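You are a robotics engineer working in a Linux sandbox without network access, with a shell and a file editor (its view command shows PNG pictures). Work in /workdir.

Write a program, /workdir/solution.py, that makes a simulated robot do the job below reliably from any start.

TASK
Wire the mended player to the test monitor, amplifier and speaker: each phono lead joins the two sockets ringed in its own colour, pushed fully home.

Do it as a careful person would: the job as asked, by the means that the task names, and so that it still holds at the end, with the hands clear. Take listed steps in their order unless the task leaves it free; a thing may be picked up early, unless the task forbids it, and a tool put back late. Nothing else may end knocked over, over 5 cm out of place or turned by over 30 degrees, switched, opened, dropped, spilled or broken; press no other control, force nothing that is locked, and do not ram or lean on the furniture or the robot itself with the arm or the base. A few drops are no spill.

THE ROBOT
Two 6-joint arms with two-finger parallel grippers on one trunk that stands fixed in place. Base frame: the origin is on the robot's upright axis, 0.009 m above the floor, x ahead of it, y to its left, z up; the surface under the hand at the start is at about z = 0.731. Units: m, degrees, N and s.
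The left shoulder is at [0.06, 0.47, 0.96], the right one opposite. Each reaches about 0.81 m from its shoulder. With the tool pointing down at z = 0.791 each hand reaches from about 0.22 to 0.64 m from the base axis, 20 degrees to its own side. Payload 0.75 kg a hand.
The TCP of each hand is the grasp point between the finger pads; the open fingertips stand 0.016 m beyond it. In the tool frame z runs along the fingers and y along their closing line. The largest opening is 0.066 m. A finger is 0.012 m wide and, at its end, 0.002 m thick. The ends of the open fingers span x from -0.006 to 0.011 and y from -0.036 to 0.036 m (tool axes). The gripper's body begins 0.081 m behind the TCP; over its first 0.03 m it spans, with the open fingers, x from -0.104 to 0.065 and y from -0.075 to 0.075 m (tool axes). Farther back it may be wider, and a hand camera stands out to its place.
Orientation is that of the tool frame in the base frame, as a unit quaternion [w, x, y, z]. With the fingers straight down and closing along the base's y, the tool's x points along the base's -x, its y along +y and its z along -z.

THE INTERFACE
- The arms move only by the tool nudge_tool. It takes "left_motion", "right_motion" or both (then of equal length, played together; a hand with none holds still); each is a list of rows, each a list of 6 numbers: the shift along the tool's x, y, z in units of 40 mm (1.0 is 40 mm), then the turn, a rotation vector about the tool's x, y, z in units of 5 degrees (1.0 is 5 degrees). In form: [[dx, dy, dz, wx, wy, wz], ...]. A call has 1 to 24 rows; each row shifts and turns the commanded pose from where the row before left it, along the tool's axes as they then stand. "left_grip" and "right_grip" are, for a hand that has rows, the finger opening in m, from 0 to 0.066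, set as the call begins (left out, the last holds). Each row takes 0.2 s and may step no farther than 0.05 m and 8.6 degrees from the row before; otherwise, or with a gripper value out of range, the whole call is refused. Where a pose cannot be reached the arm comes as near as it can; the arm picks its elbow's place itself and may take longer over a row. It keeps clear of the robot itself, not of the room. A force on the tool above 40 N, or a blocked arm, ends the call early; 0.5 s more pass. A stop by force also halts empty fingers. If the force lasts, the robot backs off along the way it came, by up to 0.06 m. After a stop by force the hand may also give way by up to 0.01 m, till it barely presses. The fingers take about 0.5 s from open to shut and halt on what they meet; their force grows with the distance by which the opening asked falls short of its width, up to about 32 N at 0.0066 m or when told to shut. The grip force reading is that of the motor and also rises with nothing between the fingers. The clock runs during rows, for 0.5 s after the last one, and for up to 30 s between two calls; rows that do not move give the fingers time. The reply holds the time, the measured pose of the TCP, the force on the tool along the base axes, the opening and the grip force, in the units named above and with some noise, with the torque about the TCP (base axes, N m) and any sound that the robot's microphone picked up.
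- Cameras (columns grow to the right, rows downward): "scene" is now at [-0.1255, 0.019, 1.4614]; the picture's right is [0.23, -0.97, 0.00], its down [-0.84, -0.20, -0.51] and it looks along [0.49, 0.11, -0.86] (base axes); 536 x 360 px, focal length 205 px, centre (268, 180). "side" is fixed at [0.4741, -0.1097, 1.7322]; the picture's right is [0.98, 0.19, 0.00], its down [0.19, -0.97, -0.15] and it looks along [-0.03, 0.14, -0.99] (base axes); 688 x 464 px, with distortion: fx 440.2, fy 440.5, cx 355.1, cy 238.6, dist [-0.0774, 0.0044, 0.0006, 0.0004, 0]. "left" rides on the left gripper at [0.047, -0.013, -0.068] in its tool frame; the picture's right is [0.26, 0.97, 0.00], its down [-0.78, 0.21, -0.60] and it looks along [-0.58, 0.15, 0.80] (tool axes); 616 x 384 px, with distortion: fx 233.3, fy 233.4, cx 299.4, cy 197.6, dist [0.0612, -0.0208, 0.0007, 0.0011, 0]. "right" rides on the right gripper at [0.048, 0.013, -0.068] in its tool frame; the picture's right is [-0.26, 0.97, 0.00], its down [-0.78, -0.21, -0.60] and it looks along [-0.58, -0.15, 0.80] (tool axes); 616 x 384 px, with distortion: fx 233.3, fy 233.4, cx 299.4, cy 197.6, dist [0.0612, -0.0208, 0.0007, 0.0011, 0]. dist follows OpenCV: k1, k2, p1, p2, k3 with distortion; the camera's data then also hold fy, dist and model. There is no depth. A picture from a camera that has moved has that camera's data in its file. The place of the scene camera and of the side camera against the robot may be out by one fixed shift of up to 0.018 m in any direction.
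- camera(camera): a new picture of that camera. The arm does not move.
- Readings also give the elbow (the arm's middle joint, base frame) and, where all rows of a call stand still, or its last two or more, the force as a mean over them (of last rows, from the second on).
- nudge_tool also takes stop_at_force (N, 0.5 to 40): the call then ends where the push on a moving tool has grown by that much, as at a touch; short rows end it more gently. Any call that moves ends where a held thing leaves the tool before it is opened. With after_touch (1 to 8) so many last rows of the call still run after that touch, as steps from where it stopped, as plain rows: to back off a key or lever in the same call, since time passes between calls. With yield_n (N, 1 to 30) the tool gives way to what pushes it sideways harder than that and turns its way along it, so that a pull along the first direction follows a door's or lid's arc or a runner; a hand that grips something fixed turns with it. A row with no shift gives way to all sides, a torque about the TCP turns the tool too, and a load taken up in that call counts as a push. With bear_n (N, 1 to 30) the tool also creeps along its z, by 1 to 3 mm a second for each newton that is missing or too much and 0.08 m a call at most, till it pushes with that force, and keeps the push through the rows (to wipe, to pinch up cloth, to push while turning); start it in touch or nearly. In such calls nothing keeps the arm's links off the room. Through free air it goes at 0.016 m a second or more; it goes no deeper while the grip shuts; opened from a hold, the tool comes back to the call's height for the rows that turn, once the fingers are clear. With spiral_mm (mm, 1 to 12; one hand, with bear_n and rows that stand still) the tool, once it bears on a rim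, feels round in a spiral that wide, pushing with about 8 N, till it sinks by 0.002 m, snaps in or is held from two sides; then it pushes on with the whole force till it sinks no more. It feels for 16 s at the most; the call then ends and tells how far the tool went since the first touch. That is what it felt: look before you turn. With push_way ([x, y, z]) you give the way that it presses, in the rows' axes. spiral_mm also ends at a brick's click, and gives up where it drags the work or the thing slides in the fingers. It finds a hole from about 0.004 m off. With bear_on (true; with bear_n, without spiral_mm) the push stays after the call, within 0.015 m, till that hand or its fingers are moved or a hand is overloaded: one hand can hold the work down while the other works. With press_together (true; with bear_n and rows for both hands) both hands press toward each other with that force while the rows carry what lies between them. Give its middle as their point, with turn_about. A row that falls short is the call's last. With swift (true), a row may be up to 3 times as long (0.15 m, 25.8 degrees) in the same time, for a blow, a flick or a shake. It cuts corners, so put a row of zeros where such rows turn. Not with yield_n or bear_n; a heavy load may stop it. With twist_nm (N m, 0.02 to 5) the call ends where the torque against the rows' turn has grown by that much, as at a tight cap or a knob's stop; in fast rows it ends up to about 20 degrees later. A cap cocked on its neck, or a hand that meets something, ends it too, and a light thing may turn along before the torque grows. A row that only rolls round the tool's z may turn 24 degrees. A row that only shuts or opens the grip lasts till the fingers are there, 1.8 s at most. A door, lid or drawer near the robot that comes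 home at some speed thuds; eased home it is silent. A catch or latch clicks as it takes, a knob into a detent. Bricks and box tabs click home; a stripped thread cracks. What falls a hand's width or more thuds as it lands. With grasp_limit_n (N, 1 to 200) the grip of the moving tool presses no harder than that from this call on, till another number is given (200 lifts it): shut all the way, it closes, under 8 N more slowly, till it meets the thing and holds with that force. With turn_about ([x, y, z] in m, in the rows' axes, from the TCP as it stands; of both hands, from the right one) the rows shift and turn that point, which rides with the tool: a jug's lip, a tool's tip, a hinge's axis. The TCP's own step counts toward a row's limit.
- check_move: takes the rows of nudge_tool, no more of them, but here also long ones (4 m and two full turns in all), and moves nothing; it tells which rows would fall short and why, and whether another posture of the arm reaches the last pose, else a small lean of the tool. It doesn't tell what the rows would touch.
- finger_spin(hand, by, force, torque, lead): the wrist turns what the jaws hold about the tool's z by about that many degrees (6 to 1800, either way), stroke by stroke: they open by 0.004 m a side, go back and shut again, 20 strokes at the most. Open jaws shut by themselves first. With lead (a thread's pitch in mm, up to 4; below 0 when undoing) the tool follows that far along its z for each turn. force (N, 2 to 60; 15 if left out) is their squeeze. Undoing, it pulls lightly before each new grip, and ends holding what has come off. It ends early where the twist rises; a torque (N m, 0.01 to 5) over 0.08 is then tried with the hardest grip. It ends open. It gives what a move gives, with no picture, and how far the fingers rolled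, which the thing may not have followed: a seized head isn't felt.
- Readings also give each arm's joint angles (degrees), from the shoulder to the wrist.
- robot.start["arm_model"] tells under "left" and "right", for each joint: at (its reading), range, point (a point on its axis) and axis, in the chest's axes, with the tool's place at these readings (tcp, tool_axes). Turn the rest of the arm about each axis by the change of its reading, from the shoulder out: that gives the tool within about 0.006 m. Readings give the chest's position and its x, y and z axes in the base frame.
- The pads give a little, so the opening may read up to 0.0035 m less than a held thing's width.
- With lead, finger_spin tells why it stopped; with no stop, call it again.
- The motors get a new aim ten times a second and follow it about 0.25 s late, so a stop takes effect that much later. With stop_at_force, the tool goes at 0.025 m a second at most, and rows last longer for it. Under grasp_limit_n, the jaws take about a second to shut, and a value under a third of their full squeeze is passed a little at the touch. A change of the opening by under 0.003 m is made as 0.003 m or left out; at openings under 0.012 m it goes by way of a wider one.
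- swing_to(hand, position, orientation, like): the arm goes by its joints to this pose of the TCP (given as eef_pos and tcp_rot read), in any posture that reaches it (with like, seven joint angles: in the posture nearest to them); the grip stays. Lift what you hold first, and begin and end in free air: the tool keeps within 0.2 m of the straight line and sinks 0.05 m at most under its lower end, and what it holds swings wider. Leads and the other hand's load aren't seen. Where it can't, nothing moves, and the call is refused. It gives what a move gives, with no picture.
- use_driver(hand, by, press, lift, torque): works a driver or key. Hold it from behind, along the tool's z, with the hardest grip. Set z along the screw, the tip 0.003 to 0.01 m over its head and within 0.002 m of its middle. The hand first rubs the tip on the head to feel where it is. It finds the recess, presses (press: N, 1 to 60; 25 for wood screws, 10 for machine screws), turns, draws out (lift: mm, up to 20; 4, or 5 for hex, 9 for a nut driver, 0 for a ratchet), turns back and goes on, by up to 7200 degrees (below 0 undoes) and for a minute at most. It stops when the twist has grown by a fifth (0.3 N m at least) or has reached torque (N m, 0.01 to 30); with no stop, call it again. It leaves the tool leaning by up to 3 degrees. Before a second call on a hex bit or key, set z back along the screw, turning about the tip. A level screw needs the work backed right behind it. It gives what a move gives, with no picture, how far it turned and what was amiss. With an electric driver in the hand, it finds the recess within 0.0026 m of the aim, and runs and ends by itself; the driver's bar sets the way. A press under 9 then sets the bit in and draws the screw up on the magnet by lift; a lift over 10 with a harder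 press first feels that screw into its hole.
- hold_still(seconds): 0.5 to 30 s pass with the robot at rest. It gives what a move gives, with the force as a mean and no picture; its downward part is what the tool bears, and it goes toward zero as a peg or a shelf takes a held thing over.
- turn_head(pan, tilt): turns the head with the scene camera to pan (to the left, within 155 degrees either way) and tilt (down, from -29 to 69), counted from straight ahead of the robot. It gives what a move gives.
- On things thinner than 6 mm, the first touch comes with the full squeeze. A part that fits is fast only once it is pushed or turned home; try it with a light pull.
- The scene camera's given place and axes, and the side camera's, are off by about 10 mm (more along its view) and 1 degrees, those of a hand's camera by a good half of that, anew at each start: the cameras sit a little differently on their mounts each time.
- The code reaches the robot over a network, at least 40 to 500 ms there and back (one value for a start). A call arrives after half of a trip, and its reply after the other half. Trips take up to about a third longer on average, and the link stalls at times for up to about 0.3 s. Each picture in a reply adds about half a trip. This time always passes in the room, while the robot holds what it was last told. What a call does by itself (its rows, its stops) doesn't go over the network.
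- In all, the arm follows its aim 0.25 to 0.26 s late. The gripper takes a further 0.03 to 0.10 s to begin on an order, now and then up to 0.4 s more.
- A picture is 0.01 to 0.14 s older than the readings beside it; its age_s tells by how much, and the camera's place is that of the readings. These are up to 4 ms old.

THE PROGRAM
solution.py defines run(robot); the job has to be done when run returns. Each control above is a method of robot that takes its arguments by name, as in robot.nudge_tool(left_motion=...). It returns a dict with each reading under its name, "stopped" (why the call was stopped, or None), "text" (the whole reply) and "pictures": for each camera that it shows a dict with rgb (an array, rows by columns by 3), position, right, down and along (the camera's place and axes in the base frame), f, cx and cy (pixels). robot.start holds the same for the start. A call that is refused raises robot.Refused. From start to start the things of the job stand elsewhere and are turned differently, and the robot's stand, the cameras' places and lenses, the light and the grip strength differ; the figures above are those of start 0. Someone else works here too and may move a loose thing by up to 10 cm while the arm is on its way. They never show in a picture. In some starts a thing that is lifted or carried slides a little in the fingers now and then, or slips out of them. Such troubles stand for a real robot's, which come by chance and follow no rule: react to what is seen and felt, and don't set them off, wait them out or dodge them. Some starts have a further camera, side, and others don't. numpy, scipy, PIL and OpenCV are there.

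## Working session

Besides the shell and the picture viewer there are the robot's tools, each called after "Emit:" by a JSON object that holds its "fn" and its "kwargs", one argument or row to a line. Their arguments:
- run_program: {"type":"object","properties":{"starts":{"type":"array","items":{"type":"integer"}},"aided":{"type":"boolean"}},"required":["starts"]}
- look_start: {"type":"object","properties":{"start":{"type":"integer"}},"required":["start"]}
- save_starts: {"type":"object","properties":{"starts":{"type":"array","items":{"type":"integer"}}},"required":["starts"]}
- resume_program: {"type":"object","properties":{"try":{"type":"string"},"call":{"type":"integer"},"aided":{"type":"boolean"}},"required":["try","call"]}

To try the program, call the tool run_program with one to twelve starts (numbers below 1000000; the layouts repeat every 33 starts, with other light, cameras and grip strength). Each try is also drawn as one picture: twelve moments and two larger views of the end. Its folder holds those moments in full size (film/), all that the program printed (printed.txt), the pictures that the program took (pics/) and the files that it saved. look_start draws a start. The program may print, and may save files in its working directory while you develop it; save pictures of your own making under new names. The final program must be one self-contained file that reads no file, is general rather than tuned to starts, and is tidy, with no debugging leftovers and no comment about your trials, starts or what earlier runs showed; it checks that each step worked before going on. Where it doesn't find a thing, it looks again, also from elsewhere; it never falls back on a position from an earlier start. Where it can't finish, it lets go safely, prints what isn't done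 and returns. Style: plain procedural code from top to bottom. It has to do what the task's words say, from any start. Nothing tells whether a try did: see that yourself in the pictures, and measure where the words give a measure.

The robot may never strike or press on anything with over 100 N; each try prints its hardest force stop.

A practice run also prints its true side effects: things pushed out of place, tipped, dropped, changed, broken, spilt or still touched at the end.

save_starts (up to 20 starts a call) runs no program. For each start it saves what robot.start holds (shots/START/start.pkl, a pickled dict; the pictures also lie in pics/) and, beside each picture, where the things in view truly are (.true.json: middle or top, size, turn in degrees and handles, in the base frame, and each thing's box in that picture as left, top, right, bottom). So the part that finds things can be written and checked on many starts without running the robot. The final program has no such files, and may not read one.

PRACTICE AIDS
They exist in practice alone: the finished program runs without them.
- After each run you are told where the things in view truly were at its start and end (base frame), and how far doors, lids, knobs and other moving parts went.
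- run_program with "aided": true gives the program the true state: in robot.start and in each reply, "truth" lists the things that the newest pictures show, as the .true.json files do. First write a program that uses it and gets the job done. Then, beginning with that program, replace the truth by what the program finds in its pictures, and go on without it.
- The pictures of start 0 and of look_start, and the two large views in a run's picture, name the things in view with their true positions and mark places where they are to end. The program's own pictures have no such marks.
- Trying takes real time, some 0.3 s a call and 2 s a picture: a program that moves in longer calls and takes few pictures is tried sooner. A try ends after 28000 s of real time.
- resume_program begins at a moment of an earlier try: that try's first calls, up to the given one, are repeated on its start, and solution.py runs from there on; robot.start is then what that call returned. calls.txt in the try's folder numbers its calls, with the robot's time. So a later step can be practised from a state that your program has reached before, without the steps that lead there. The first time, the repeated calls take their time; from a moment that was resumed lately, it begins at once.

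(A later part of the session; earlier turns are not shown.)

```bash
cd /workdir && cat dev/p3_plugs.py dev/p4_moves.py
```

```text
# --------------------------------------------------------------- the plugs

# A plug is given by the centre of its coloured barrel and the axis along which its pin points.
BARREL_RADIUS, BARREL_HALF, NECK_RADIUS, PIN_TIP = 0.0062, 0.012, 0.0043, 0.030
CHAMFER = 0.0006
# How far the middle of the barrel stands from the ring when the plug is home.
SEATED = 0.019
# Finger openings for looking round, for seeing or letting go of a plug, and for going down beside one.
WIDE, AJAR, NARROW = 0.066, 0.028, 0.017
# The least and the most that the opening reads on a barrel, and the most with nothing at all in the fingers.
EMPTY, OVERFULL, SHUT = 0.0085, 0.0135, 0.002
FINGERTIP = np.array([0.004, 0, 0.016])
MAT_CORNER, MAT_STEP = np.array([0.1, -0.6]), 0.002


def finger_points(opening):
    """Corners of the two fingers in the tool frame."""
    corners = np.array([[-0.001, 0, 0.016], [0.009, 0, 0.016], [-0.001, 0.002, 0.016], [0.009, 0.002, 0.016],
                        [-0.013, 0.004, -0.015], [-0.002, 0.003, -0.015], [0.016, 0.016, -0.015],
                        [-0.025, 0.006, -0.05], [-0.025, 0.025, -0.05], [-0.013, 0.006, -0.05], [0.028, 0.03, -0.05]])
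    return (corners + [0, opening / 2, 0]) * np.array([[[1, 1, 1]], [[1, -1, 1]]])


def visible(view):
    """1 where the hand's own fingers hide nothing. The far one can't hide a plug that they hold."""
    if "visible" not in view:
        mount = ARM[view["hand"]]["mount"]
        mask = np.zeros(view["rgb"].shape[:2], np.uint8)
        mask[3:-3, 3:-3] = 1
        for finger, side in zip(pixels(view, mount, finger_points(view["opening"])), (1, -1)):
            if view["opening"] > 0.016 or side * mount[0][1] > 0.004:
                cv2.fillConvexPoly(mask, cv2.convexHull(np.int32(finger.round())), 0)
        view["visible"] = mask
    return view["visible"]


def colour_image(view, colour):
    """The strength of a colour, whether in light or shade."""
    if colour not in view:
        view[colour] = strength(view["rgb"], colour) / (cv2.GaussianBlur(view["rgb"], (0, 0), 0.7).max(2) + 0.2)
    return view[colour]


def barrel_outline(eye, centre, axis):
    """Points round the barrel's colour as seen from the eye, and the outline's direction there."""
    ahead = (eye - centre) @ axis
    outward = eye - centre - ahead * axis
    frame = np.array([unit(outward), np.cross(axis, unit(outward)), axis])
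    limb = np.arccos(min(BARREL_RADIUS / length(outward), 0.9))
    points, ways = [], []
    for end in (1, -1):
        for run in np.linspace(-0.8, 0.8, 9):
            points.append([BARREL_RADIUS * np.cos(limb), end * BARREL_RADIUS * np.sin(limb), run * BARREL_HALF])
            ways.append([0, 0, -end])
        radius, inset = (NECK_RADIUS, 0) if end * ahead > BARREL_HALF else (BARREL_RADIUS, CHAMFER)
        for angle in limb * np.linspace(-0.7, 0.7, 7):
            points.append([radius * np.cos(angle), radius * np.sin(angle), end * (BARREL_HALF - inset)])
            ways.append([-end * np.sin(angle), end * np.cos(angle), 0])
    return centre + points @ frame, ways @ frame


def fit_plug(shots, plug, spread, reaches=(0.003, 0.002, 0.001)):
    """A plug fitted to its barrel's edges in (view, camera) pairs, with the share of the edges that fit.

    The spread tells how far it may shift ahead, to the left and up, how far it may swing to the left
    and up, and how much its halo may change: the pixels by which its colour bleeds outward."""
    frame = plug_frame(plug["axis"])

    def pose(x):
        return plug["centre"] + x[:3] @ frame, unit(np.r_[1, x[3:5]] @ frame)

    def misfit(x):
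        return plug["halo"] + x[5] + np.concatenate([
            ((pixels(view, camera, barrel_outline(camera[0], *pose(x))[0]) - found) * normals).sum(1)[usable]
            for (view, camera), (found, normals, usable) in zip(shots, edges)])

    x = np.zeros(6)
    for reach in reaches:
        edges, in_sight = [], 0
        for view, camera in shots:
            points, ways = barrel_outline(camera[0], *pose(x))
            outline = pixels(view, camera, points)
            normals = unit(pixels(view, camera, points + 1e-4 * ways) - outline)[:, ::-1] * [1, -1]
            clear = sample(visible(view), outline + np.multiply.outer([0, 2], normals)).min(0) > 0
            found, steepness = find_edges(colour_image(view, plug["colour"]).clip(-0.1, 0.3), outline, normals,
                                          max(round(reach * view["lens"][0, 0] / length(plug["centre"] - camera[0])), 3))
            edges.append((find_edges(view["rgb"], found, normals, 2)[0], normals, clear & (steepness > 0.05)))
            in_sight += max(clear.sum(), 20)
        x = least_squares(lambda x: np.r_[misfit(x), 0.5 * x / spread], x,
                          loss="soft_l1", f_scale=0.5, x_scale="jac", max_nfev=8).x
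    return dict(plug, centre=pose(x)[0], axis=pose(x)[1], halo=plug["halo"] + x[5],
                share=np.sum(abs(misfit(x)) < 0.9) / in_sight * (abs(plug["halo"] + x[5]) < 1.3))


def plug_frame(axis):
    """Rows: ahead, left and up for a plug with this axis."""
    left = unit(np.cross(UP, axis))
    return np.array([axis, left, np.cross(axis, left)])


def gap_to_devices(points):
    """Level distance from the devices, which count as reaching back without end."""
    gaps = []
    for (x, y, yaw), width in zip(BENCH["devices"], DEVICE_WIDTH):
        local = (points - [x, y, 0]) @ about("z", yaw)
        gaps.append(np.hypot(np.maximum(-local[..., 0], 0), np.maximum(abs(local[..., 1]) - width / 2 - 0.02, 0)))
    return np.min(gaps, 0)


def mat_grid(height):
    """Points over the free part of the bench, at this height above it."""
    x, y = MAT_CORNER[:, None, None] + MAT_STEP * np.mgrid[:280, :600]
    return np.stack([x, y, 0 * x + BENCH["table"] + height], -1)


def thin_image(view, colour, size=41):
    """The strength of a colour in things that are less than so many pixels wide."""
    return cv2.morphologyEx(colour_image(view, colour).clip(0), cv2.MORPH_TOPHAT, np.ones((size, size)))


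def seats(colour):
    """The middles of the plugs of this colour that are in their sockets."""
    poses = [socket_pose(socket) for socket in BENCH["filled"] if SOCKET_COLOUR[socket] == colour]
    return [place - SEATED * direction(yaw) for place, yaw in poses]


def behind_seated(eye, colour, point):
    """Whether a plug of this colour that is in its socket lies on the line of sight to the point."""
    return any(length(np.cross(seat - eye, unit(point - eye))) < 0.013 for seat in seats(colour))


def probe(image, view, plug, offsets):
    """An image's values at points ahead of, left of and above the middle of a lying plug."""
    points = plug["centre"] + np.array(offsets) @ plug_frame(plug["axis"])
    return sample(image, pixels(view, camera_pose(view), points)[None])[0]


def tail_score(view, plug):
    """How well a black sleeve and a cord show behind the barrel; next to nothing if there is no sleeve."""
    light = probe(view["rgb"], view, plug, [[0.007, 0, 0], [-0.007, 0, 0], [-0.016, 0, 0.002], [-0.019, 0, 0.002]])
    barrel, sleeve = light.max(1).clip(0.01, 1).reshape(2, 2).sum(1)
    cord = probe(colour_image(view, plug["colour"]), view, plug,
                 list(itertools.product((-0.034, -0.04), np.linspace(-0.006, 0.006, 7), [-0.001])))
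    return max(0.75 - sleeve / barrel, 0.01) * (0.2 + 5 * cord.reshape(2, -1).max(1).clip(0, 0.2).mean())


def colour_of(view, plug):
    """The colour of a barrel, if it has one. Glare makes any of them look a little white."""
    tints = [probe(colour_image(view, colour), view, plug, [[0.007, 0, 0], [-0.007, 0, 0]]).mean()
             - 0.2 * (colour == "white") for colour in COLOURS]
    return COLOURS[np.argmax(tints)] if max(tints) > 0.03 else None


def on_mat(view, plug):
    """Whether the green mat shows on at least one side of a barrel."""
    red, green, _ = probe(view["rgb"], view, plug, np.outer([-0.013, -0.01, 0.01, 0.013], [0, 1, 0])).T
    return any(green > 1.1 * red)


def crowding(view, plug):
    """From 0 to 1: how much of the leads lies where the fingers would go round a plug."""
    leads = np.float32(np.max([thin_image(view, colour) for colour in COLOURS], 0) > 0.1) * visible(view)
    sides = list(itertools.product(np.linspace(-0.012, 0.009, 8), (-0.015, -0.012, 0.012, 0.015), [-0.002]))
    return min(6 * probe(leads, view, plug, sides).mean(), 1)


def find_plugs(view, colours):
    """The plugs of these colours that lie on the bench in this picture."""
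    camera, grid = camera_pose(view), mat_grid(BARREL_RADIUS)
    spots = pixels(view, camera, grid)
    in_sight = sample(visible(view), spots) * (gap_to_devices(grid) > 0.004) * (unit(camera[0] - grid)[..., 2] > 0.4)
    frames = np.array([plug_frame(direction(heading)) for heading in np.radians(np.arange(0, 360, 6))])
    cross = np.array([[0.007, 0, 0], [-0.007, 0, 0], [0, 0.01, 0], [0, -0.01, 0]])
    sleeve = np.array([[-0.016, 0, 0.002], [-0.019, 0, 0.002]])
    plugs = []
    for colour in colours:
        thick = cv2.erode(sample(thin_image(view, colour), spots) * in_sight, np.ones((3, 3)))
        thick = cv2.GaussianBlur(thick.clip(0, 0.4), (0, 0), 2.5)
        for spot in grid[(thick > 0.05) & (thick == cv2.dilate(thick, np.ones((7, 7))))]:
            tints = sample(colour_image(view, colour), pixels(view, camera, spot + cross @ frames))
            light = sample(view["rgb"], pixels(view, camera, spot + sleeve @ frames)).max(2)
            scores = tints.clip(0, 0.3) @ [1, 1, -1, -1] - light.clip(0, 1).sum(1)
            plug = fit_plug([(view, camera)], dict(colour=colour, centre=spot, axis=frames[scores.argmax(), 0], halo=0),
                            [0.01, 0.01, 0.0002, 0.5, 0.005, 0.03])
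            plug = max(plug, dict(plug, axis=-plug["axis"]), key=lambda plug: tail_score(view, plug))
            if (plug["share"] > 0.6 and tail_score(view, plug) > 0.02 and on_mat(view, plug)
                    and colour_of(view, plug) == colour and not behind_seated(camera[0], colour, plug["centre"])
                    and probe(visible(view), view, plug, [*cross[:2], sleeve[0]]).all()):
                doubt = length(plug["centre"] - camera[0]) - 0.3 * (plug["share"] + tail_score(view, plug))
                plugs.append(dict(plug, doubt=doubt, crowded=crowding(view, plug), awkward=False))
    return plugs


def fit_in_space(shots, colour, centre):
    """A plug near this point that may lie any way, fitted in several pictures."""
    guesses = [dict(colour=colour, centre=centre, axis=direction(*angles), halo=0)
               for angles in itertools.product(np.arange(0, 3, 0.52), (-0.8, 0, 0.8))]
    spread = [0.005, 0.005, 0.005, 0.4, 0.4, 0.2]
    plug = max((fit_plug(shots, guess, spread, (0.005, 0.003, 0.002, 0.001)) for guess in guesses),
               key=lambda fit: fit["share"] * (fit["centre"][2] > BENCH["table"] + 0.002))
    return max(plug, dict(plug, axis=-plug["axis"]), key=lambda end: sum(tail_score(view, end) for view, _ in shots))


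def barrel_votes(view, colour, points):
    """1 for the points where a picture shows something of this colour that is as thick as a barrel."""
    camera, votes = camera_pose(view), []
    inside = cv2.distanceTransform(np.uint8(thin_image(view, colour) > 0.06), cv2.DIST_L2, 3)
    for layer in points:
        spots = pixels(view, camera, layer)
        radius = (sample(inside, spots) - 1) * length(layer - camera[0]) / view["lens"][0, 0]
        votes.append(np.interp(radius, [0.002, 0.005, 0.009, 0.012], [-0.2, 1, 1, 0]) * sample(visible(view), spots))
    return np.float16(votes)


def search_space(views, colour, known):
    """A plug that is propped up or partly hidden, found where many views agree on it."""
    points = mat_grid(0)[::2, ::2] + np.arange(BARREL_RADIUS, 0.07, 0.004)[:, None, None, None] * UP
    votes = [barrel_votes(view, colour, points) for view in views]
    total = np.float32(sum(votes)) * (gap_to_devices(points[0]) > 0.006)
    taken = [seat + [0, aside, 0] for seat in seats(colour) for aside in (-0.01, 0.01)]
    taken += [plug["centre"] for plug in known if plug["colour"] == colour]
    for _ in range(4):
        for place in taken:
            total *= length(points - place) > 0.02
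        best = np.unravel_index(total.argmax(), total.shape)
        if total[best] < 1.1:
            break
        shots = sorted(((view, camera_pose(view)) for view, vote in zip(views, votes) if vote[best] > 0),
                       key=lambda shot: length(shot[1][0] - points[best]))[:3]
        plug = fit_in_space(shots, colour, points[best])
        DEBUG(" search", colour, plug["centre"] * 1000, plug["axis"], total.max(), plug["share"], [round(float(tail_score(view, plug)), 2) for view, _ in shots])
        if (plug["share"] > 0.5 and all(length(plug["centre"] - place) > 0.012 for place in taken)
                and any(on_mat(view, plug) and colour_of(view, plug) == colour for view, _ in shots)):
            plug["centre"][2] = max(plug["centre"][2], BENCH["table"] + BARREL_RADIUS)
            return [dict(plug, doubt=1, crowded=crowding(shots[0][0], plug), awkward=True)]
        taken.append(points[best])
    return []


def fit_socket(shots, socket, place):
    """Fit a ring to what shows of its outline past the fingers and a plug, in (view, plug) pairs.

    Gives its place and the number of edge points that fit in the worst view."""
    yaw = socket_pose(socket)[1]
    frame = plug_frame(direction(yaw))
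    turn = np.linspace(0, 2 * np.pi, 48, endpoint=False)
    circle = np.c_[0 * turn, np.cos(turn), np.sin(turn)] @ frame
    cameras, masks = [camera_pose(view) for view, _ in shots], []
    for (view, (centre, axis)), camera in zip(shots, cameras):
        body = np.vstack([centre + run * axis + radius * circle for run, radius in (
            (-0.04, 0.003), (-BARREL_HALF, BARREL_RADIUS), (BARREL_HALF, BARREL_RADIUS), (PIN_TIP, 0.002))])
        mask = np.ones(view["rgb"].shape[:2], np.uint8)
        for shape in (pixels(view, camera, body), *pixels(view, ARM[view["hand"]]["mount"], finger_points(view["opening"]))):
            cv2.fillConvexPoly(mask, cv2.convexHull(np.int32(shape.round())), 0)
        masks.append(cv2.erode(mask, np.ones((5, 5))))

    def outline(x, view, camera, more=0.0):
        return pixels(view, camera, place + x[:3] @ frame + (RING_RADIUS + x[3] + more) * circle)

    def misfits(x):
        return [((outline(x, view, camera) - found) * normals).sum(1)[usable]
                for (view, _), camera, (found, normals, usable) in zip(shots, cameras, edges)]

    x = np.zeros(4)
    for reach in (6, 4, 3):
        edges = []
        for (view, _), camera, mask in zip(shots, cameras, masks):
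            points = outline(x, view, camera)
            normals = unit(outline(x, view, camera, 0.001) - points)
            found, steepness = find_edges(colour_image(view, SOCKET_COLOUR[socket]).clip(-0.1, 0.4), points, normals, reach)
            edges.append((find_edges(strength(view["rgb"], SOCKET_COLOUR[socket]), found, normals, 2)[0], normals,
                          (sample(mask, np.array([points, found])).min(0) > 0) & (steepness > 0.04)))
        x = least_squares(lambda x: np.concatenate(misfits(x) + [x / [0.004, 0.004, 0.002, 0.0003]]),
                          x, loss="soft_l1", f_scale=0.4, x_scale="jac", max_nfev=10).x
    return place + x[:3] @ frame, min(np.sum(abs(misfit) < 0.7) for misfit in misfits(x))


# ------------------------------------------------------ the bench from above

def top_view(views):
    """Several pictures blended into one of the mat, with a pixel for each point of its grid."""
    grid = mat_grid(0.003)
    total, weights = 0 * grid, 1e-6
    for view in views:
        camera = camera_pose(view)
        spots, steepness = pixels(view, camera, grid), unit(camera[0] - grid)[..., 2]
        weight = (sample(visible(view), spots) * (steepness > 0.3) * steepness ** 4)[..., None]
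        total, weights = total + weight * sample(view["rgb"], spots), weights + weight
    return dict(rgb=np.float32(total / weights))


def sample_top(image, points):
    return sample(image, (points[..., 1::-1] - MAT_CORNER[::-1]) / MAT_STEP)


def follow_devices(views):
    """Note where a device has been shifted or turned, from the line where it meets the green mat and from its rings."""
    red, green, _ = cv2.split(top_view(views)["rgb"])
    mat = np.where(green > 0.01, (10 * (green - red) / (green + red + 0.1)).clip(0, 1), np.nan)
    shifts, turns = np.mgrid[-0.08:0.04:0.001, -0.42:0.421:0.0175].reshape(2, -1)
    for device, width in zip(BENCH["devices"], DEVICE_WIDTH):
        poses = device + np.outer(shifts, direction(device[2])) + np.outer(turns, UP)
        foot = np.outer(np.linspace(-0.42, 0.42, 30), [0, width, 0]) + [RING_PROUD, 0, 0]
        lines = np.array([sample_top(mat, poses[:, None] + (foot + [depth, 0, 0]) @ about("z", -poses[:, 2]))
                          for depth in (-0.006, -0.002, 0.002, 0.006, 0.012, 0.02)])
        scores = np.nansum(lines[:2].mean(0) - lines[2:].max(0), 1) / len(foot)
        unmoved = scores[(abs(shifts) < 0.0045) & (abs(turns) < 0.02)].max()
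        if scores.max() > max(0.35, unmoved + 0.2):
            DEBUG("device", width, shifts[scores.argmax()] * 1000, turns[scores.argmax()] * 57.3, scores.max(), unmoved)
            device[:] = poses[scores.argmax()]
    places = socket_places(BENCH["devices"], BENCH["height"])
    pairs = match_rings([ring for view in views for ring in find_rings(view)], places, 0.035)
    for number, device in enumerate(BENCH["devices"]):
        left = direction(device[2] + np.pi / 2)
        asides = [(ring_at_level(ring) - places[socket]) @ left
                  for ring, socket in pairs if SOCKET_DEVICE[socket] == number]
        if asides and abs(np.median(asides)) > 0.007:
            DEBUG("device aside", number, np.array(asides) * 1000)
            device += np.median(asides) * left


def cord_entry(top, plug):
    """Follow a plug's cord. Gives the place where it runs under a device, or None, and the free length."""
    image = thin_image(top, plug["colour"], 9).clip(0, 0.3)
    point, heading = plug["centre"] - 0.03 * plug["axis"], heading_of(-plug["axis"])
    turns, unseen = np.radians(np.arange(-30, 31, 5)), 0
    for run in np.arange(0.03, 0.3, 0.005):
        if gap_to_devices(point) < 0.001:
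            return point, run
        ahead = point + np.outer([0.004, 0.008, 0.012], [1, 0, 0]) @ about("z", -heading - turns)
        scores = sample_top(image, ahead).mean(1) * (1 - 0.3 * turns ** 2)
        unseen = 0 if scores.max() > 0.04 else unseen + 1
        if unseen > 3:
            break
        heading += 0 if unseen else turns[scores.argmax()]
        point = point + 0.005 * direction(heading)
    return None, 0.4


# ------------------------------------------------------- moving among things

# Corners of the gripper's body in the tool frame: bracket, finger rail, camera and motor.
GRIPPER = np.array([[x, y * side, z] for side in (-1, 0, 1) for x, y, z in (
    (-0.062, 0.022, -0.081), (-0.100, 0.022, -0.096), (-0.111, 0.022, -0.117), (-0.075, 0.022, -0.140),
    (-0.022, 0.075, -0.070), (0.028, 0.075, -0.070), (-0.022, 0.075, -0.100), (0.028, 0.075, -0.100),
    (-0.026, 0.058, -0.070), (0.030, 0.058, -0.070), (0.003, 0.075, -0.070), (0.003, 0.075, -0.100),
    (-0.035, 0.040, -0.070), (0.035, 0.040, -0.070), (-0.035, 0.040, -0.100), (0.035, 0.040, -0.100),
    (0.047, 0.022, -0.060), (0.066, 0.022, -0.076), (0.060, 0.022, -0.095),
    (-0.030, 0.030, -0.140), (0.030, 0.030, -0.140), (-0.035, 0.035, -0.180), (0.035, 0.035, -0.180))])
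PLATE = (np.array([-0.1, 0, 0.803]), 0.0, np.array([0.29, 0.8, 0.031]))
# The side wall's place along the row of devices.
WALL_PLACE = -0.7


def on_bench(out, along):
    """The point of the mat this far out from the row of devices and this far along it."""
    x, y, yaw = BENCH["row"]
    return [x, y, BENCH["table"]] + about("z", yaw) @ [-out, along, 0]


def gap(points):
    """Distance from the robot's own plate, the side wall, the devices and the plugs already in them."""
    boxes = [PLATE, (on_bench(0, WALL_PLACE - 1), BENCH["row"][2], np.ones(3))]
    for (x, y, yaw), width, height in zip(BENCH["devices"], DEVICE_WIDTH, DEVICE_HEIGHT):
        boxes.append(([x, y, BENCH["table"]] + 0.1 * direction(yaw), yaw, [0.1, width / 2, height]))
    for socket in BENCH["filled"]:
        place, yaw = socket_pose(socket)
        boxes.append((place - 0.025 * direction(yaw), yaw, [0.025, 0.006, 0.006]))
    beyond = np.array([abs((points - middle) @ about("z", yaw)) - half for middle, yaw, half in boxes])
    return np.min(length(np.maximum(beyond, 0)) + np.minimum(beyond.max(-1), 0), 0)


def clearances(hand, joints, opening):
    """How far points of the arm stay from everything; the fingers alone may reach down to the mat."""
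    elbow, wrist, tcp, axes = chain(hand, joints)
    in_tool = np.vstack([GRIPPER, *finger_points(opening), ARM[hand]["pin"]])
    points = tcp[..., None, :] + in_tool @ np.swapaxes(axes, -1, -2)
    above = points[..., 2] - BENCH["table"] + 0.02 * (np.arange(len(in_tool)) >= len(GRIPPER))
    forearm = gap(np.linspace(wrist, elbow, 8, axis=-2)) - 0.04
    return np.concatenate([np.minimum(gap(points), above), forearm], -1)


def moved(hand, joints, tcp, axes):
    """The joint angles near these that put the tool at this pose."""
    for _ in range(8):
        now_tcp, now_axes = forward(hand, joints)
        step = joint_step(hand, joints, tcp - now_tcp, to_rotvec(axes @ now_axes.T))
        joints = np.clip(joints + step / max(1, 4 * abs(step).max()), JOINT_MIN, JOINT_MAX)
    return joints


def glide(hand, start, goal):
    """Joint angles that take the TCP along a straight line; the forearm rolls while the wrist is bent."""
    ends = forward(hand, np.array([start, goal]))[0]
    count = 2 + int(max(length(ends[1] - ends[0]) / 0.025, abs(goal - start).max() / 0.1))
    path, line = np.linspace(start, goal, count), np.linspace(*ends, count)
    progress = np.cumsum(np.r_[0, np.clip(abs(path[1:, 4] + path[:-1, 4]), 0.1, 0.6) ** 2])
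    path += np.outer((progress / progress[-1] - np.linspace(0, 1, count)) * (goal - start)[3], [0, 0, 0, 1, 0, -1])
    for _ in range(5):
        tcp = forward(hand, path[:, None] + 1e-5 * np.eye(4, 6) * [1, 1, 1, 0, 0, 0])[0]
        slopes = (tcp[:, :3] - tcp[:, 3:]) / 1e-5
        path[:, :3] += np.linalg.solve(slopes @ np.swapaxes(slopes, 1, 2) + 0.002 * np.eye(3),
                                       slopes @ (line - tcp[:, 3])[..., None])[..., 0]
        path = np.clip(path, np.minimum(JOINT_MIN, start), np.maximum(JOINT_MAX, start))
    return path


def route(hand, start, goal, opening):
    """A path between two postures, no higher and no farther back than it needs to be."""
    wanted = clearances(hand, np.array([start, goal]), opening).min(0).clip(max=0.035)
    tried = []
    for rise, back in ((0, 0), (0.04, 0), (0.04, 0.04), (0.08, 0), (0.08, 0.07), (0.14, 0), (0.14, 0.1), (0.22, 0.06)):
        stops = [start, goal]
        if rise:
            for joints in (start, goal):
                tcp, axes = forward(hand, joints)
                via = [max(tcp[0] - back, min(tcp[0], 0.28)), tcp[1], max(tcp[2], BENCH["table"] + 0.05 + rise)]
                stops.insert(-1, moved(hand, joints, np.array(via), axes))
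        path = np.vstack([glide(hand, a, b)[1:] for a, b in zip(stops, stops[1:])])
        tried.append((np.max((wanted - clearances(hand, path, opening)) / wanted.clip(0.005)), path))
        if tried[-1][0] < 0.3:
            break
    if min(t[0] for t in tried) > 0.3: DEBUG("route", hand, [round(t[0], 2) for t in tried], np.degrees(goal).round())
    return cheapest(tried)[1]


def tugged(hand):
    """Whether something holds the hand back. The soft first joint shows even a pull too weak to drag a device."""
    arm = ARM[hand]
    return (abs(arm["aim"] - arm["joints"])[0] > 0.04 or length(lag(hand) * [1, 1, 2]) > 0.045
            or length(arm["force"]) > 25)


def carry(robot, hand, aims):
    """Take a held plug through these angles in short legs, giving up if its cord holds it back."""
    arm = ARM[hand]
    for first in range(0, len(aims), 2):
        done = drive(robot, hand, aims[first:first + 2], pause=7 * (first + 2 >= len(aims)))
        KEEP('leg', hand=hand)
        if done and tugged(hand):
            drive(robot, hand, [], pause=6)
            KEEP('leg2', hand=hand)
        if arm["blocked"] or tugged(hand):
            DEBUG(" snag", np.degrees(arm["aim"] - arm["joints"])[:3], arm["force"]); take_picture(robot, hand)
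            arm["snagged"] = True
            ease_off(robot, hand)
        if arm["snagged"] or not done:
            return False
    return True


def travel(robot, hand, goal, grip=None, wary=True):
    """Go to this posture and come to rest there, starting afresh if a move is cut short."""
    arm = ARM[hand]
    holding, arm["snagged"] = wary and grip is None and SHUT < arm["opening"] < OVERFULL, False
    for _ in range(3):
        aims = route(hand, true_joints(hand), goal, max(arm["opening"], grip or 0)) - arm["errors"][:6]
        if carry(robot, hand, aims) if holding else drive(robot, hand, aims, grip, pause=7):
            if abs(true_joints(hand) - goal).max() > 0.1: DEBUG("off posture", np.degrees(true_joints(hand)), np.degrees(goal))
            return True
        if arm["snagged"] or holding and arm["opening"] < SHUT:
            break
    return False


def reaches(hand, tcp, axes, opening):
    """The free postures for this pose, each with a cost for being cramped, near a limit or straight-wristed."""
    found = []
    for joints in postures(hand, tcp, axes):
        room = clearances(hand, joints, opening).min()
        margin = np.minimum(joints - JOINT_MIN, JOINT_MAX - joints).min()
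        if room > 0.004:
            found.append((np.maximum(1 - np.array([room / 0.015, margin / 0.3, abs(joints[4]) / 0.35]), 0) @ [3, 1.5, 2],
                          joints))
    return found


def swing(start, goal):
    """A cost for the way between two postures, higher if it passes through a straight wrist."""
    change = goal - start
    return 0.1 * (length(change) + abs(change[3] + change[5])) + 0.5 * (start[4] * goal[4] < 0)


def go_to(robot, hand, poses):
    """Travel to the easiest of these poses, favouring the first, and open wide there. False if none can be reached."""
    options = [(cost + swing(true_joints(hand), joints) + 0.2 * rank, joints)
               for rank, (tcp, axes) in enumerate(poses) for cost, joints in reaches(hand, np.array(tcp), axes, WIDE)]
    if not options or not travel(robot, hand, cheapest(options)[1]):
        return False
    return ARM[hand]["opening"] > WIDE - 0.003 or drive(robot, hand, [], WIDE, pause=2)


def park(robot, hand):
    go_to(robot, hand, [([x, 0.4 * SIDE[hand], z], tool_axes(0, 15)) for x, z in ((0.3, 1.0), (0.3, 1.03), (0.33, 1.07))])


def take_turn(robot, hand):
    """Only one arm works over the bench at a time."""
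    if BENCH["at work"] not in (hand, None):
        park(robot, BENCH["at work"])
    BENCH["at work"] = hand


def step_to(robot, hand, tcp, axes, gain=1.0, stride=0.006):
    """A short straight move by what the tool is still off this pose."""
    joints = true_joints(hand)
    (now_tcp, now_axes), (model_tcp, model_axes) = tool_pose(hand), forward(hand, joints)
    change = moved(hand, joints, model_tcp + tcp - now_tcp, axes @ now_axes.T @ model_axes) - joints
    count = 1 + int(length(tcp - now_tcp) / stride)
    return drive(robot, hand, ARM[hand]["aim"] + gain * np.outer(np.arange(1, count + 1) / count, change), pause=2)


def settle(robot, hand, tcp, axes, tolerance, rounds=6):
    """Creep up to a pose till the TCP is within the tolerance or something is in the way."""
    for _ in range(rounds):
        off = length(tcp - tool_pose(hand)[0])
        if off < tolerance:
            break
        if not step_to(robot, hand, tcp, axes, max(0.5, 1 - 0.001 / off)) and ARM[hand]["blocked"]:
            break
```

```bash
cd /workdir && cat dev/p5_plan.py dev/p7_task.py dev/debug.py
```

```text
# ---------------------------------------------------------------- planning

# Leans of the fingers (degrees) with which a plug can be pushed in, and what each costs.
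PUSH_LEANS = {35: 0.0, 43: 0.15, 27: 0.25}
# What it costs to lay a plug down elsewhere first.
DETOUR = 2.9
# The heights through which a trapped lead is drawn out; at the last it hangs free.
DRAW_RISES = np.arange(0.16, 0.57, 0.02)
# The picks and pushes that have failed, and the leads that were moved, have snagged or were drawn out.
TRIED = {"picks": [], "pushes": [], "moves": [], "snags": [], "draws": []}


def heading_of(axis):
    return np.arctan2(axis[1], axis[0])


def grip_pose(plug, lean, turn, roll):
    """The tool's pose round a lying plug, with the lowest corner of the fingers just off the mat."""
    centre, heading = plug["centre"] - 0.0025 * plug["axis"], heading_of(plug["axis"]) + np.radians(turn)
    axes = tool_axes(heading, lean, roll)
    lowest = ((finger_points(AJAR)[:, :4] - FINGERTIP) @ axes[2]).min()
    down = tool_axes(heading, 0, roll)[:, 2]
    return centre + (BARREL_RADIUS - 0.001 + lowest) * down - axes @ FINGERTIP, axes


def push_options(socket):
    """The ways to stand at a socket with its plug pushed home."""
    place, yaw = socket_pose(socket)
    options = []
    for hand, lean, roll in itertools.product(HANDS, PUSH_LEANS, (0, -12, 12, -24, 24)):
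        axes = tool_axes(yaw, lean, roll)
        for cost, joints in reaches(hand, place - 0.016 * direction(yaw) - axes @ FINGERTIP, axes, AJAR):
            cost += PUSH_LEANS[lean] + abs(roll) / 40 + 0.4 * TRIED["pushes"].count((socket, hand, lean))
            options.append(dict(socket=socket, hand=hand, lean=lean, roll=roll, joints=joints, cost=cost))
    return options


def failed_grips(plug):
    return [grip for centre, grip in TRIED["picks"] if length(centre - plug["centre"]) < 0.02]


def pick_options(plug, grips):
    """The ways to take a lying plug. Fingers that come askew turn it into line as they shut."""
    options = []
    for hand, lean, turn, roll in grips:
        skew = abs((turn + 90) % 180 - 90)
        opening = NARROW + 0.00045 * skew
        for cost, joints in reaches(hand, *grip_pose(plug, lean, turn, roll), opening):
            cost += (skew / 35) ** 2 + abs(roll) / 12 + failed_grips(plug).count((hand, turn))
            options.append(dict(plug=plug, hand=hand, lean=lean, turn=turn, roll=roll, joints=joints,
                                opening=opening, cost=cost))
    return options


def any_picks(plug, ends=(0, 180)):
    """All the ways to take a lying plug, facing its pin or its cord, the best first."""
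    turns = np.add.outer(ends, [0, -20, 20, -40, 40, -55, 55]).ravel()
    return sorted(pick_options(plug, itertools.product(HANDS, (43, 30, 15, 0, -20), turns, (0, -10, 10))),
                  key=lambda pick: pick["cost"])


def direct_jobs(plug, pushes, turns=(0, -15, 15, -30, 30)):
    """The ways to take a plug straight to a socket, as (cost, pick, push)."""
    pushes = [push for push in pushes if SOCKET_COLOUR[push["socket"]] == plug["colour"]]
    grips = dict.fromkeys((push["hand"], push["lean"], turn, 0) for push in pushes for turn in turns)
    return [(pick["cost"] + push["cost"] + swing(pick["joints"], push["joints"]), pick, push)
            for pick in pick_options(plug, grips) for push in pushes
            if (pick["hand"], pick["lean"]) == (push["hand"], push["lean"])]


def covering(plug, plugs, centre, axis):
    """How many other lying plugs this one and its cord would come to cover from a new place."""
    bends = [centre + 0.02 * axis, centre - 0.09 * axis, plug["centre"] - 0.12 * plug["axis"]]
    cord = np.linspace(bends[:2], bends[1:], 20).reshape(-1, 3)
    return sum(np.clip(2 - length((cord - other["centre"])[:, :2]).min() / 0.022, 0, 1)
               for other in plugs if other is not plug)


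def blocking(socket, plug):
    """From 0 to 1: how hard a lying plug will be to reach once this socket is filled."""
    place, yaw = socket_pose(socket)
    return np.interp(length((place - 0.035 * direction(yaw) - plug["centre"])[:2]), [0.04, 0.07], [1, 0])


def burying(colour, plugs):
    """A cost for the other leads' plugs that will lie under the lead of this colour once it is plugged in."""
    ends = [socket for socket in SOCKETS if SOCKET_COLOUR[socket] == colour]
    left, right = (socket_pose(socket)[0][1] for socket in ends)
    return sum(0.5 * (right - 0.03 < plug["centre"][1] < left + 0.03) + 2 * max(blocking(end, plug) for end in ends)
               for plug in plugs if plug["colour"] != colour)


def pushes_for(plug, plugs, pushes):
    """The pushes that suit a plug, each made dearer by the trouble that it leaves to the lead's other end."""
    pushes = [push for push in pushes if SOCKET_COLOUR[push["socket"]] == plug["colour"]]
    others = [job for twin in plugs if twin is not plug for job in direct_jobs(twin, pushes)]
    left = [min([DETOUR + 0.5] + [cost for cost, _, other in others if other["socket"] != push["socket"]]) for push in pushes]
    return [dict(push, cost=push["cost"] + trouble - min(left)) for push, trouble in zip(pushes, left)]


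def free_spot(picks, plugs, pushes):
    """Where to lay a plug so that it can be taken straight to a socket, as (cost, pick, spot)."""
    plug = picks[0]["plug"]
    clutter = BENCH["clutter"][length(BENCH["clutter"] - plug["centre"]) > 0.025]
    spots = []
    for out, along in itertools.product(np.arange(0.09, 0.24, 0.02), np.arange(-0.42, 0.24, 0.02)):
        centre = on_bench(out, along) + BARREL_RADIUS * UP
        room = np.min(length(clutter - centre), initial=0.035)
        if centre[0] > 0.25 and all(length(centre - seat) < 0.32 for seat in seats(plug["colour"])):
            for heading in np.radians(np.arange(-90, 91, 30)):
                cost = (5 * (1 - room / 0.035) + 3 * length(centre - plug["centre"])
                        + 0.25 * abs(wrap(heading - heading_of(plug["axis"])))
                        + 2 * covering(plug, plugs, centre, direction(heading)))
                spots.append((cost, dict(colour=plug["colour"], centre=centre, axis=direction(heading))))
    best = (np.inf, None, None)
    for cost, spot in sorted(spots, key=lambda entry: entry[0]):
        if cost + 0.6 + min(pick["cost"] for pick in picks) > best[0]:
            break
        onward = cheapest(direct_jobs(spot, pushes, turns=[0]))
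        if onward and onward[0] < DETOUR:
            for pick in picks:
                for lay in pick_options(spot, [(pick["hand"], pick["lean"], 180 * (pick["turn"] > 90), 0)]):
                    total = cost + 1.5 * onward[0] + pick["cost"] + lay["cost"] + 2 * swing(pick["joints"], lay["joints"])
                    best = cheapest([best, (total, pick, lay)])
    return best


def open_pushes():
    return [push for socket in SOCKETS if socket not in BENCH["filled"] for push in push_options(socket)]


def over_entry(hand, entry, rise):
    """The tool's pose this far up from where a cord runs under a device, and a little way out from it."""
    back = BENCH["row"][2] + np.pi
    tcp = entry + 0.03 * direction(back) + rise * direction(back, np.radians(77))
    return tcp, tool_axes(heading_of(tcp - SHOULDER[hand]), 10 + 80 * rise)


def cornered(plug):
    """Whether the fingers can't get round a plug. Next to a device one failed pick is enough to tell."""
    return len(failed_grips(plug)) > (gap_to_devices(plug["centre"]) > 0.05) or not any_picks(plug)


def choose_draw(plugs):
    """The pick for a lead that has to be drawn out, because it runs under a device or its other plug is cornered."""
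    options = []
    for plug in plugs:
        moves, draws, snags = (TRIED[kind].count(plug["colour"]) for kind in ("moves", "draws", "snags"))
        twin = next((other for other in plugs if other is not plug and other["colour"] == plug["colour"]), None)
        if twin and draws < 2 and cornered(twin):
            if plug["entry"] is None:
                plug["entry"] = twin["centre"]
        elif plug["entry"] is None or moves and draws >= min(snags, 2):
            continue
        hands = [hand for hand in HANDS
                 if all(reaches(hand, *over_entry(hand, plug["entry"], rise), AJAR) for rise in DRAW_RISES[[0, -1]])]
        shorter = max(twin["run"] - plug["run"], 0) if twin else 0
        options += [(pick["cost"] - pick["lean"] / 100 + 30 * shorter, pick)
                    for pick in any_picks(plug, ends=[0]) if pick["hand"] in hands and len(failed_grips(plug)) < 2]
    return cheapest(options)[1] if options else None


def choose_job(plugs):
    """The next pick and where it leads: a push, or a better place to lie.

    A lead that is begun is finished first, and then comes the one that will bury the fewest plugs."""
    ranked, all_pushes = [], open_pushes()
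    for plug in plugs:
        picks, pushes = any_picks(plug), pushes_for(plug, plugs, all_pushes)
        if not picks or not pushes:
            continue
        blocks = [sum(blocking(socket, other) for other in plugs if other is not plug) for socket in SOCKETS]
        covers = [2 * covering(plug, plugs, socket_pose(socket)[0], direction(0)) + 2 * blocks[socket]
                  for socket in SOCKETS]
        job = cheapest([(cost + covers[push["socket"]], pick, push) for cost, pick, push in direct_jobs(plug, pushes)
                        if cost < DETOUR + picks[0]["cost"] and not plug["awkward"]])
        if job and blocks[job[2]["socket"]] > 0.9 and any(blocking(push["socket"], plug) > 0.9 for push in all_pushes):
            job = None
        rank = (burying(plug["colour"], plugs) - 2 * len(seats(plug["colour"])) + 3 * gap_to_devices(plug["centre"])
                + plug["crowded"] + len(failed_grips(plug)))
        ranked.append((rank + (covers[job[2]["socket"]] if job else 0.5), job, picks, pushes))
    for _, job, picks, pushes in sorted(ranked, key=lambda entry: entry[0]):
        if not job:
            varied = {(pick["hand"], pick["lean"], pick["turn"] > 90, pick["joints"][4] > 0): pick
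                      for pick in picks[::-1] if pick["cost"] < picks[0]["cost"] + 1.5}
            job = free_spot(list(varied.values()), plugs, pushes)
        if job[1]:
            return job[1:]
    return None, None


# ------------------------------------------------------------------ the job

# Where a hand looks for the sockets, round by round: its x, its y to its own side, heading and lean.
FIRST_LOOKS = (((0.3, 0.16, -60, 10), (0.3, 0.13, 0, 38), (0.3, 0.3, 0, 36)),
               ((0.34, 0.4, -10, 40), (0.34, 0.22, 20, 40), (0.34, 0.16, -25, 45)),
               ((0.28, 0.16, -40, 25), (0.28, 0.24, 0, 20), (0.32, 0.36, 25, 30)))
# Where it looks for plugs: how far from the robot to the devices (0 to 1), its y, heading and lean.
MAT_LOOKS = (((0.5, 0.1, -90, 0), (0.5, 0.24, -90, 0)),
             ((0.5, 0.05, 0, -10), (0.5, 0.2, 0, -10), (0.5, 0.38, -90, 0)),
             ((0, 0.04, -90, 0), (0, 0.18, -90, 0), (0, 0.32, -90, 0),
              (0.8, 0.42, 0, 10), (0.8, 0.26, 0, 10), (0.8, 0.1, 0, 10)))


def look_from(robot, hand, poses):
    """A picture from one of these poses, as a list that is empty if none can be reached."""
    return [take_picture(robot, hand)] if go_to(robot, hand, poses) else []


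def look_at_mat(robot, hand, looks):
    """Pictures from these places over the mat, each from as low as the hand can be there."""
    views = []
    for share, y, heading, lean in looks:
        x, axes = 0.28 + share * (BENCH["row"][0] - 0.36), tool_axes(np.radians(heading * SIDE[hand]), lean)
        views += look_from(robot, hand, [([x, y * SIDE[hand], z], axes) for z in (0.89, 0.92, 0.95)])
    return views


def look_toward(robot, hand, socket, turn, lean, back, up):
    """A picture of a socket from a little way off, as a list like that of look_from."""
    place, yaw = socket_pose(socket)
    heading = yaw + np.radians(turn * SIDE[hand])
    stands = [place - (back + more) * direction(heading) + (up + more) * UP for more in (0, 0.02, 0.04)]
    return look_from(robot, hand, [(stand, tool_axes(heading, lean)) for stand in stands])


def get_ready(robot):
    for hand in HANDS:
        restart_command(hand, robot.start)
        arm, picture = ARM[hand], robot.start["pictures"][hand]
        mount = (picture["position"] - arm["tcp"]) @ arm["axes"], arm["axes"].T @ picture_axes(picture)
        arm.update(given_mount=mount, mount=mount, errors=np.zeros(12), pin=FINGERTIP, snaps=0, snagged=False)
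    # Till they have been seen, the arms keep clear of a row of devices that stands as near as it can.
    BENCH.update({"devices": np.c_[np.full(4, 0.42), DEVICE_PLACE, np.zeros(4)], "row": np.array([0.42, 0, 0]),
                  "height": 0.78, "table": 0.74, "filled": {}, "at work": None})


def survey(robot):
    """Find the sockets, and calibrate the cameras and the arms on them. False if the devices aren't found."""
    views = {hand: [] for hand in HANDS}

    def rings():
        return [ring for hand in HANDS for view in views[hand] for ring in find_rings(view)]

    for looks in FIRST_LOOKS:
        for hand in sorted(HANDS, key=lambda hand: abs(ARM[hand]["tcp"][1])):
            for x, y, heading, lean in looks:
                axes = tool_axes(np.radians(heading * SIDE[hand]), lean)
                views[hand] += look_from(robot, hand, [([x, y * SIDE[hand], 0.94], axes)])
            fit_mount(hand, views[hand])
        if guess_bench(rings()):
            break
    else:
        return False
    calibrate(rings(), 0.08)
    calibrate(rings(), 0.04)
    for swivel in (0, 20, -20):
        for hand, sockets in (("left", (0, 1, 2)), ("right", (7, 6, 5))):
            take_turn(robot, hand)
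            stands = ((0, 45, 0.1, 0.07), (0, 35, 0.08, 0.07), (-45, 30, 0.13, 0.09))
            for socket, (turn, *stand) in zip(sockets, stands):
                views[hand] += look_toward(robot, hand, socket, turn + swivel, *stand)
            views[hand] += look_at_mat(robot, hand, MAT_LOOKS[0])
            fit_mount(hand, views[hand])
        found = {SOCKET_DEVICE[socket] for _, socket in calibrate(rings(), 0.04)}
        for h in HANDS: DEBUG(h, len(views[h]), ARM[h]['errors'] * np.repeat([57.3, 57.3, 1000, 57.3], 3), (ARM[h]['mount'][0] - ARM[h]['given_mount'][0]) * 1000)
        if len(found) == len(DEVICE_NAMES):
            return True
    return False


def distinct(sightings, wanted):
    """The first of these sightings that are of different plugs, up to the wanted number of each colour."""
    plugs = []
    for plug in sightings:
        gaps = [length(plug["centre"] - other["centre"]) for other in plugs if other["colour"] == plug["colour"]]
        if len(gaps) < wanted[plug["colour"]] and min(gaps, default=1) > 0.014:
            plugs.append(plug)
    return plugs


def scan(robot, views):
    """Add to these views from one place after another till every loose plug has been seen."""
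    wanted = collections.Counter(SOCKET_COLOUR[socket] for socket in SOCKETS if socket not in BENCH["filled"])
    first, second = sorted(HANDS, key=lambda hand: hand != BENCH["at work"])
    sightings = [plug for view in views for plug in find_plugs(view, wanted)]
    for stage, hand in enumerate((first, second, second, first, first, second)):
        take_turn(robot, hand)
        fresh = look_at_mat(robot, hand, MAT_LOOKS[stage // 2])
        views += fresh
        follow_devices(views)
        sightings += [plug for view in fresh for plug in find_plugs(view, wanted)]
        sightings.sort(key=lambda plug: plug["doubt"])
        # Where a pick has failed, the plug may not lie flat as one picture makes it seem.
        plugs = distinct([plug for plug in sightings if not failed_grips(plug)], wanted)
        if stage in (3, 5):
            for colour in (wanted - collections.Counter(plug["colour"] for plug in plugs)).elements():
                plugs += search_space(views, colour, plugs)
        if len(plugs) == wanted.total() and (stage or BENCH["filled"]):
            break
    plugs, top, grid = distinct(plugs + sightings, wanted), top_view(views), mat_grid(0.003)
    cords = np.max([thin_image(top, colour, 9) for colour in COLOURS], 0) > 0.08
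    BENCH["clutter"] = grid[cords & (gap_to_devices(grid) > 0.01)][::2]
    for plug in plugs:
        plug["entry"], plug["run"] = cord_entry(top, plug)
    DEBUG("scan", len(plugs), "of", wanted.total(), " ".join("%s(%.0f,%.0f,%.0f%s%s%s)" % (p["colour"][0], *p["centre"][:2] * 1000, heading_of(p["axis"]) * 57.3, " c%.1f" % p["crowded"] if p["crowded"] > 0.05 else "", " u%.2f" % p["run"] if p["run"] < 0.4 else "", " A" * p["awkward"]) for p in plugs))
    return plugs


def put_back(robot, plugs, pick):
    """Lay down a plug that may have tipped in the fingers, with room for its length under them."""
    hand = pick["hand"]
    if ARM[hand]["opening"] > SHUT:
        lay_down(robot, pick, free_spot([dict(pick, joints=true_joints(hand))], plugs, open_pushes())[2], 0.02)


def do_job(robot, plugs, pick, target):
    """Take a plug to its socket or to a better place to lie; with no target, draw its lead free."""
    hand, plug = pick["hand"], pick["plug"]
    DEBUG("=====", *describe(pick), "->", *(describe(target) if target else ["DRAW"]))
    held = pick_up(robot, pick)
    if not held:
        TRIED["picks"].append((plug["centre"], (hand, pick["turn"])))
        DEBUG("FAILED pick")
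        return
    TRIED["picks"] = [entry for entry in TRIED["picks"] if length(entry[0] - plug["centre"]) > 0.02]
    TRIED["moves"].append(plug["colour"])
    ARM[hand]["pin"] = held["centre"] + PIN_TIP * held["axis"]
    if not target:
        TRIED["draws"].append(plug["colour"])
        draw_out(robot, hand, plug)
        put_back(robot, plugs, pick)
    elif "socket" not in target:
        lay_down(robot, pick, target, 0.002 + 0.025 * abs(plug["axis"][2]))
    elif not plug_in(robot, target, held):
        TRIED["pushes"].append((target["socket"], hand, target["lean"]))
        DEBUG("FAILED push")
        put_back(robot, plugs, pick)
    ARM[hand]["pin"] = FINGERTIP
    if target and BENCH["filled"].get(target.get("socket")) == "stuck":
        check_socket(robot, target["socket"])


def check_socket(robot, socket):
    """Look at a socket aslant, note what is in it, and press in a plug that stands proud. Gives the views."""
    hand, views, seen = "left" if socket_pose(socket)[0][1] > 0 else "right", [], None
    take_turn(robot, hand)
    for turn in (-50, 45, 0, -25, 20):
        for view in look_toward(robot, hand, socket, turn, 25, 0.075, 0.045):
            seen, proud = look_at_socket(view, socket)
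            views.append(view)
        DEBUG(" check", socket, turn, seen)
        if seen:
            break
    if seen == "empty":
        BENCH["filled"].pop(socket, None)
    elif seen and (proud > 0.005 or BENCH["filled"].get(socket) != "home"):
        BENCH["filled"].pop(socket, None)
        BENCH["filled"][socket] = press_in(robot, socket, proud)
    return views


def unfinished():
    return [socket for socket in SOCKETS if BENCH["filled"].get(socket) != "home"]


def stand_down(robot):
    """After an error, let go of any plug just over the mat."""
    reply = robot.hold_still(seconds=1)
    for hand in HANDS:
        restart_command(hand, reply)
        if SHUT < ARM[hand]["opening"] < OVERFULL:
            tcp, axes = tool_pose(hand)
            step_to(robot, hand, tcp - max(tcp[2] - BENCH["table"] - 0.06, 0) * UP, axes)
            let_go(robot, hand)
        ARM[hand]["pin"] = FINGERTIP


def wire_up(robot):
    """Do one job after another, looking afresh before each, till a check finds every plug home."""
    checks, views = 0, []
    for _ in range(36):
        plugs = scan(robot, views) if len(BENCH["filled"]) < len(SOCKETS) else []
        draw, views = choose_draw(plugs), []
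        pick, target = (draw, None) if draw else choose_job(plugs)
        if pick:
            do_job(robot, plugs, pick, target)
            continue
        for socket in SOCKETS if BENCH["at work"] == "left" else SOCKETS[::-1]:
            views += check_socket(robot, socket)
        checks += 1
        if checks == 3 or not unfinished():
            break


def run(robot):
    get_ready(robot)
    surveyed = False
    for _ in range(3):
        try:
            surveyed = surveyed or survey(robot)
            if surveyed:
                wire_up(robot)
            else:
                print("The sockets of the four devices could not be found.")
            break
        except (robot.Refused, ValueError, cv2.error) as error:
            print("A step was broken off:", error)
            DEBUG(_tb.format_exc())
            stand_down(robot)
    if BENCH["at work"]:
        park(robot, BENCH["at work"])
    for socket in unfinished():
        print(f"Not done: no plug is home in the {DEVICE_NAMES[SOCKET_DEVICE[socket]]}'s "
              f"{SOCKET_COLOUR[socket]} socket.")
    DEBUG("RESULT", BENCH["filled"])


# ---- dev-only logging
import time as _tm, pickle as _pk, traceback as _tb
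np.set_printoptions(precision=1, suppress=True, linewidth=200)
LOG = []; TRUTH = {}; NCALL = [0]
def DEBUG(*a): print('[%d]' % NCALL[0], *[round(float(x), 3) if isinstance(x, (float, np.floating)) else x for x in a])
def KEEP(kind, **k):
    import copy
    LOG.append(dict(kind=kind, call=NCALL[0], arm=copy.deepcopy(ARM), bench=copy.deepcopy({a: b for a, b in BENCH.items() if a not in ('clutter',)}), truth=TRUTH.get('all'), **k))
_V = [0]
def VARIANT():
    _V[0] += 1; return 27
def SEAT(socket):
    T = TRUTH.get('all') or []
    d = [t for t in T if DEVICE_NAMES[SOCKET_DEVICE[socket]] in t['name']]
    if not d: return ''
    F = plug_frame(direction(np.radians(d[0]['yaw'] + 90)))
    P = [((np.array(t['centre']) - d[0]['centre']) @ F.T - [-[.1014, .105, .105, .1045][SOCKET_DEVICE[socket]], SOCKET_OFFSET[socket], 0.036 - d[0]['size'][2] / 2], t['tilt']) for t in T if t['name'] == SOCKET_COLOUR[socket] + ' phono plug']
    if not P: return ''
    p = min(P, key=lambda p: length(p[0]))
    return 'TRUE %s tilt %d' % (p[0] * 1000, p[1])
class _R:
    def __init__(s, r): s._r = r; s.start = r.start; s.Refused = r.Refused
    def __getattr__(s, n):
        f = getattr(s._r, n)
        def g(**k):
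            r = f(**k); NCALL[0] += 1
            if NCALL[0] > 1700: raise RuntimeError('too long')
            if n == 'camera':
                TRUTH['all'] = r.get('truth'); TRUTH['raw'] = r['pictures'][k['camera']]['rgb']
            else:
                extra = [l for l in r['text'].split('\n') if l and not l.startswith(('left_', 'right_', 'chest', 'head', 't:', 'left joints allow', 'right joints allow', 'stops so far'))]
                if r.get('stopped') or extra: DEBUG('  !!', r.get('stopped'), extra)
            return r
        return g
_tp = take_picture
def take_picture(robot, hand):
    v = _tp(robot, hand); v['id'] = NCALL[0]
    KEEP('view', view={k: x for k, x in v.items() if k != 'rgb'}, scale=float(v['rgb'].mean() / TRUTH['raw'].mean()))
    return v
_run = run
def run(robot):
    try: _run(_R(robot))
    except Exception: print(_tb.format_exc())
    DEBUG('cpu', _tm.process_time()); KEEP('end'); _pk.dump(LOG, open('log.pkl', 'wb')); print(' ' * 3000)
def describe(o): return "%s %s/%s/%s c%.1f q%s" % (o["hand"], o["lean"], o.get("turn"), o["roll"], o["cost"], np.degrees(o["joints"]).round().astype(int)), o.get("socket") if "socket" in o else (o["plug"]["colour"], (o["plug"]["centre"][:2] * 1000).round().tolist(), round(heading_of(o["plug"]["axis"]) * 57.3))
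```

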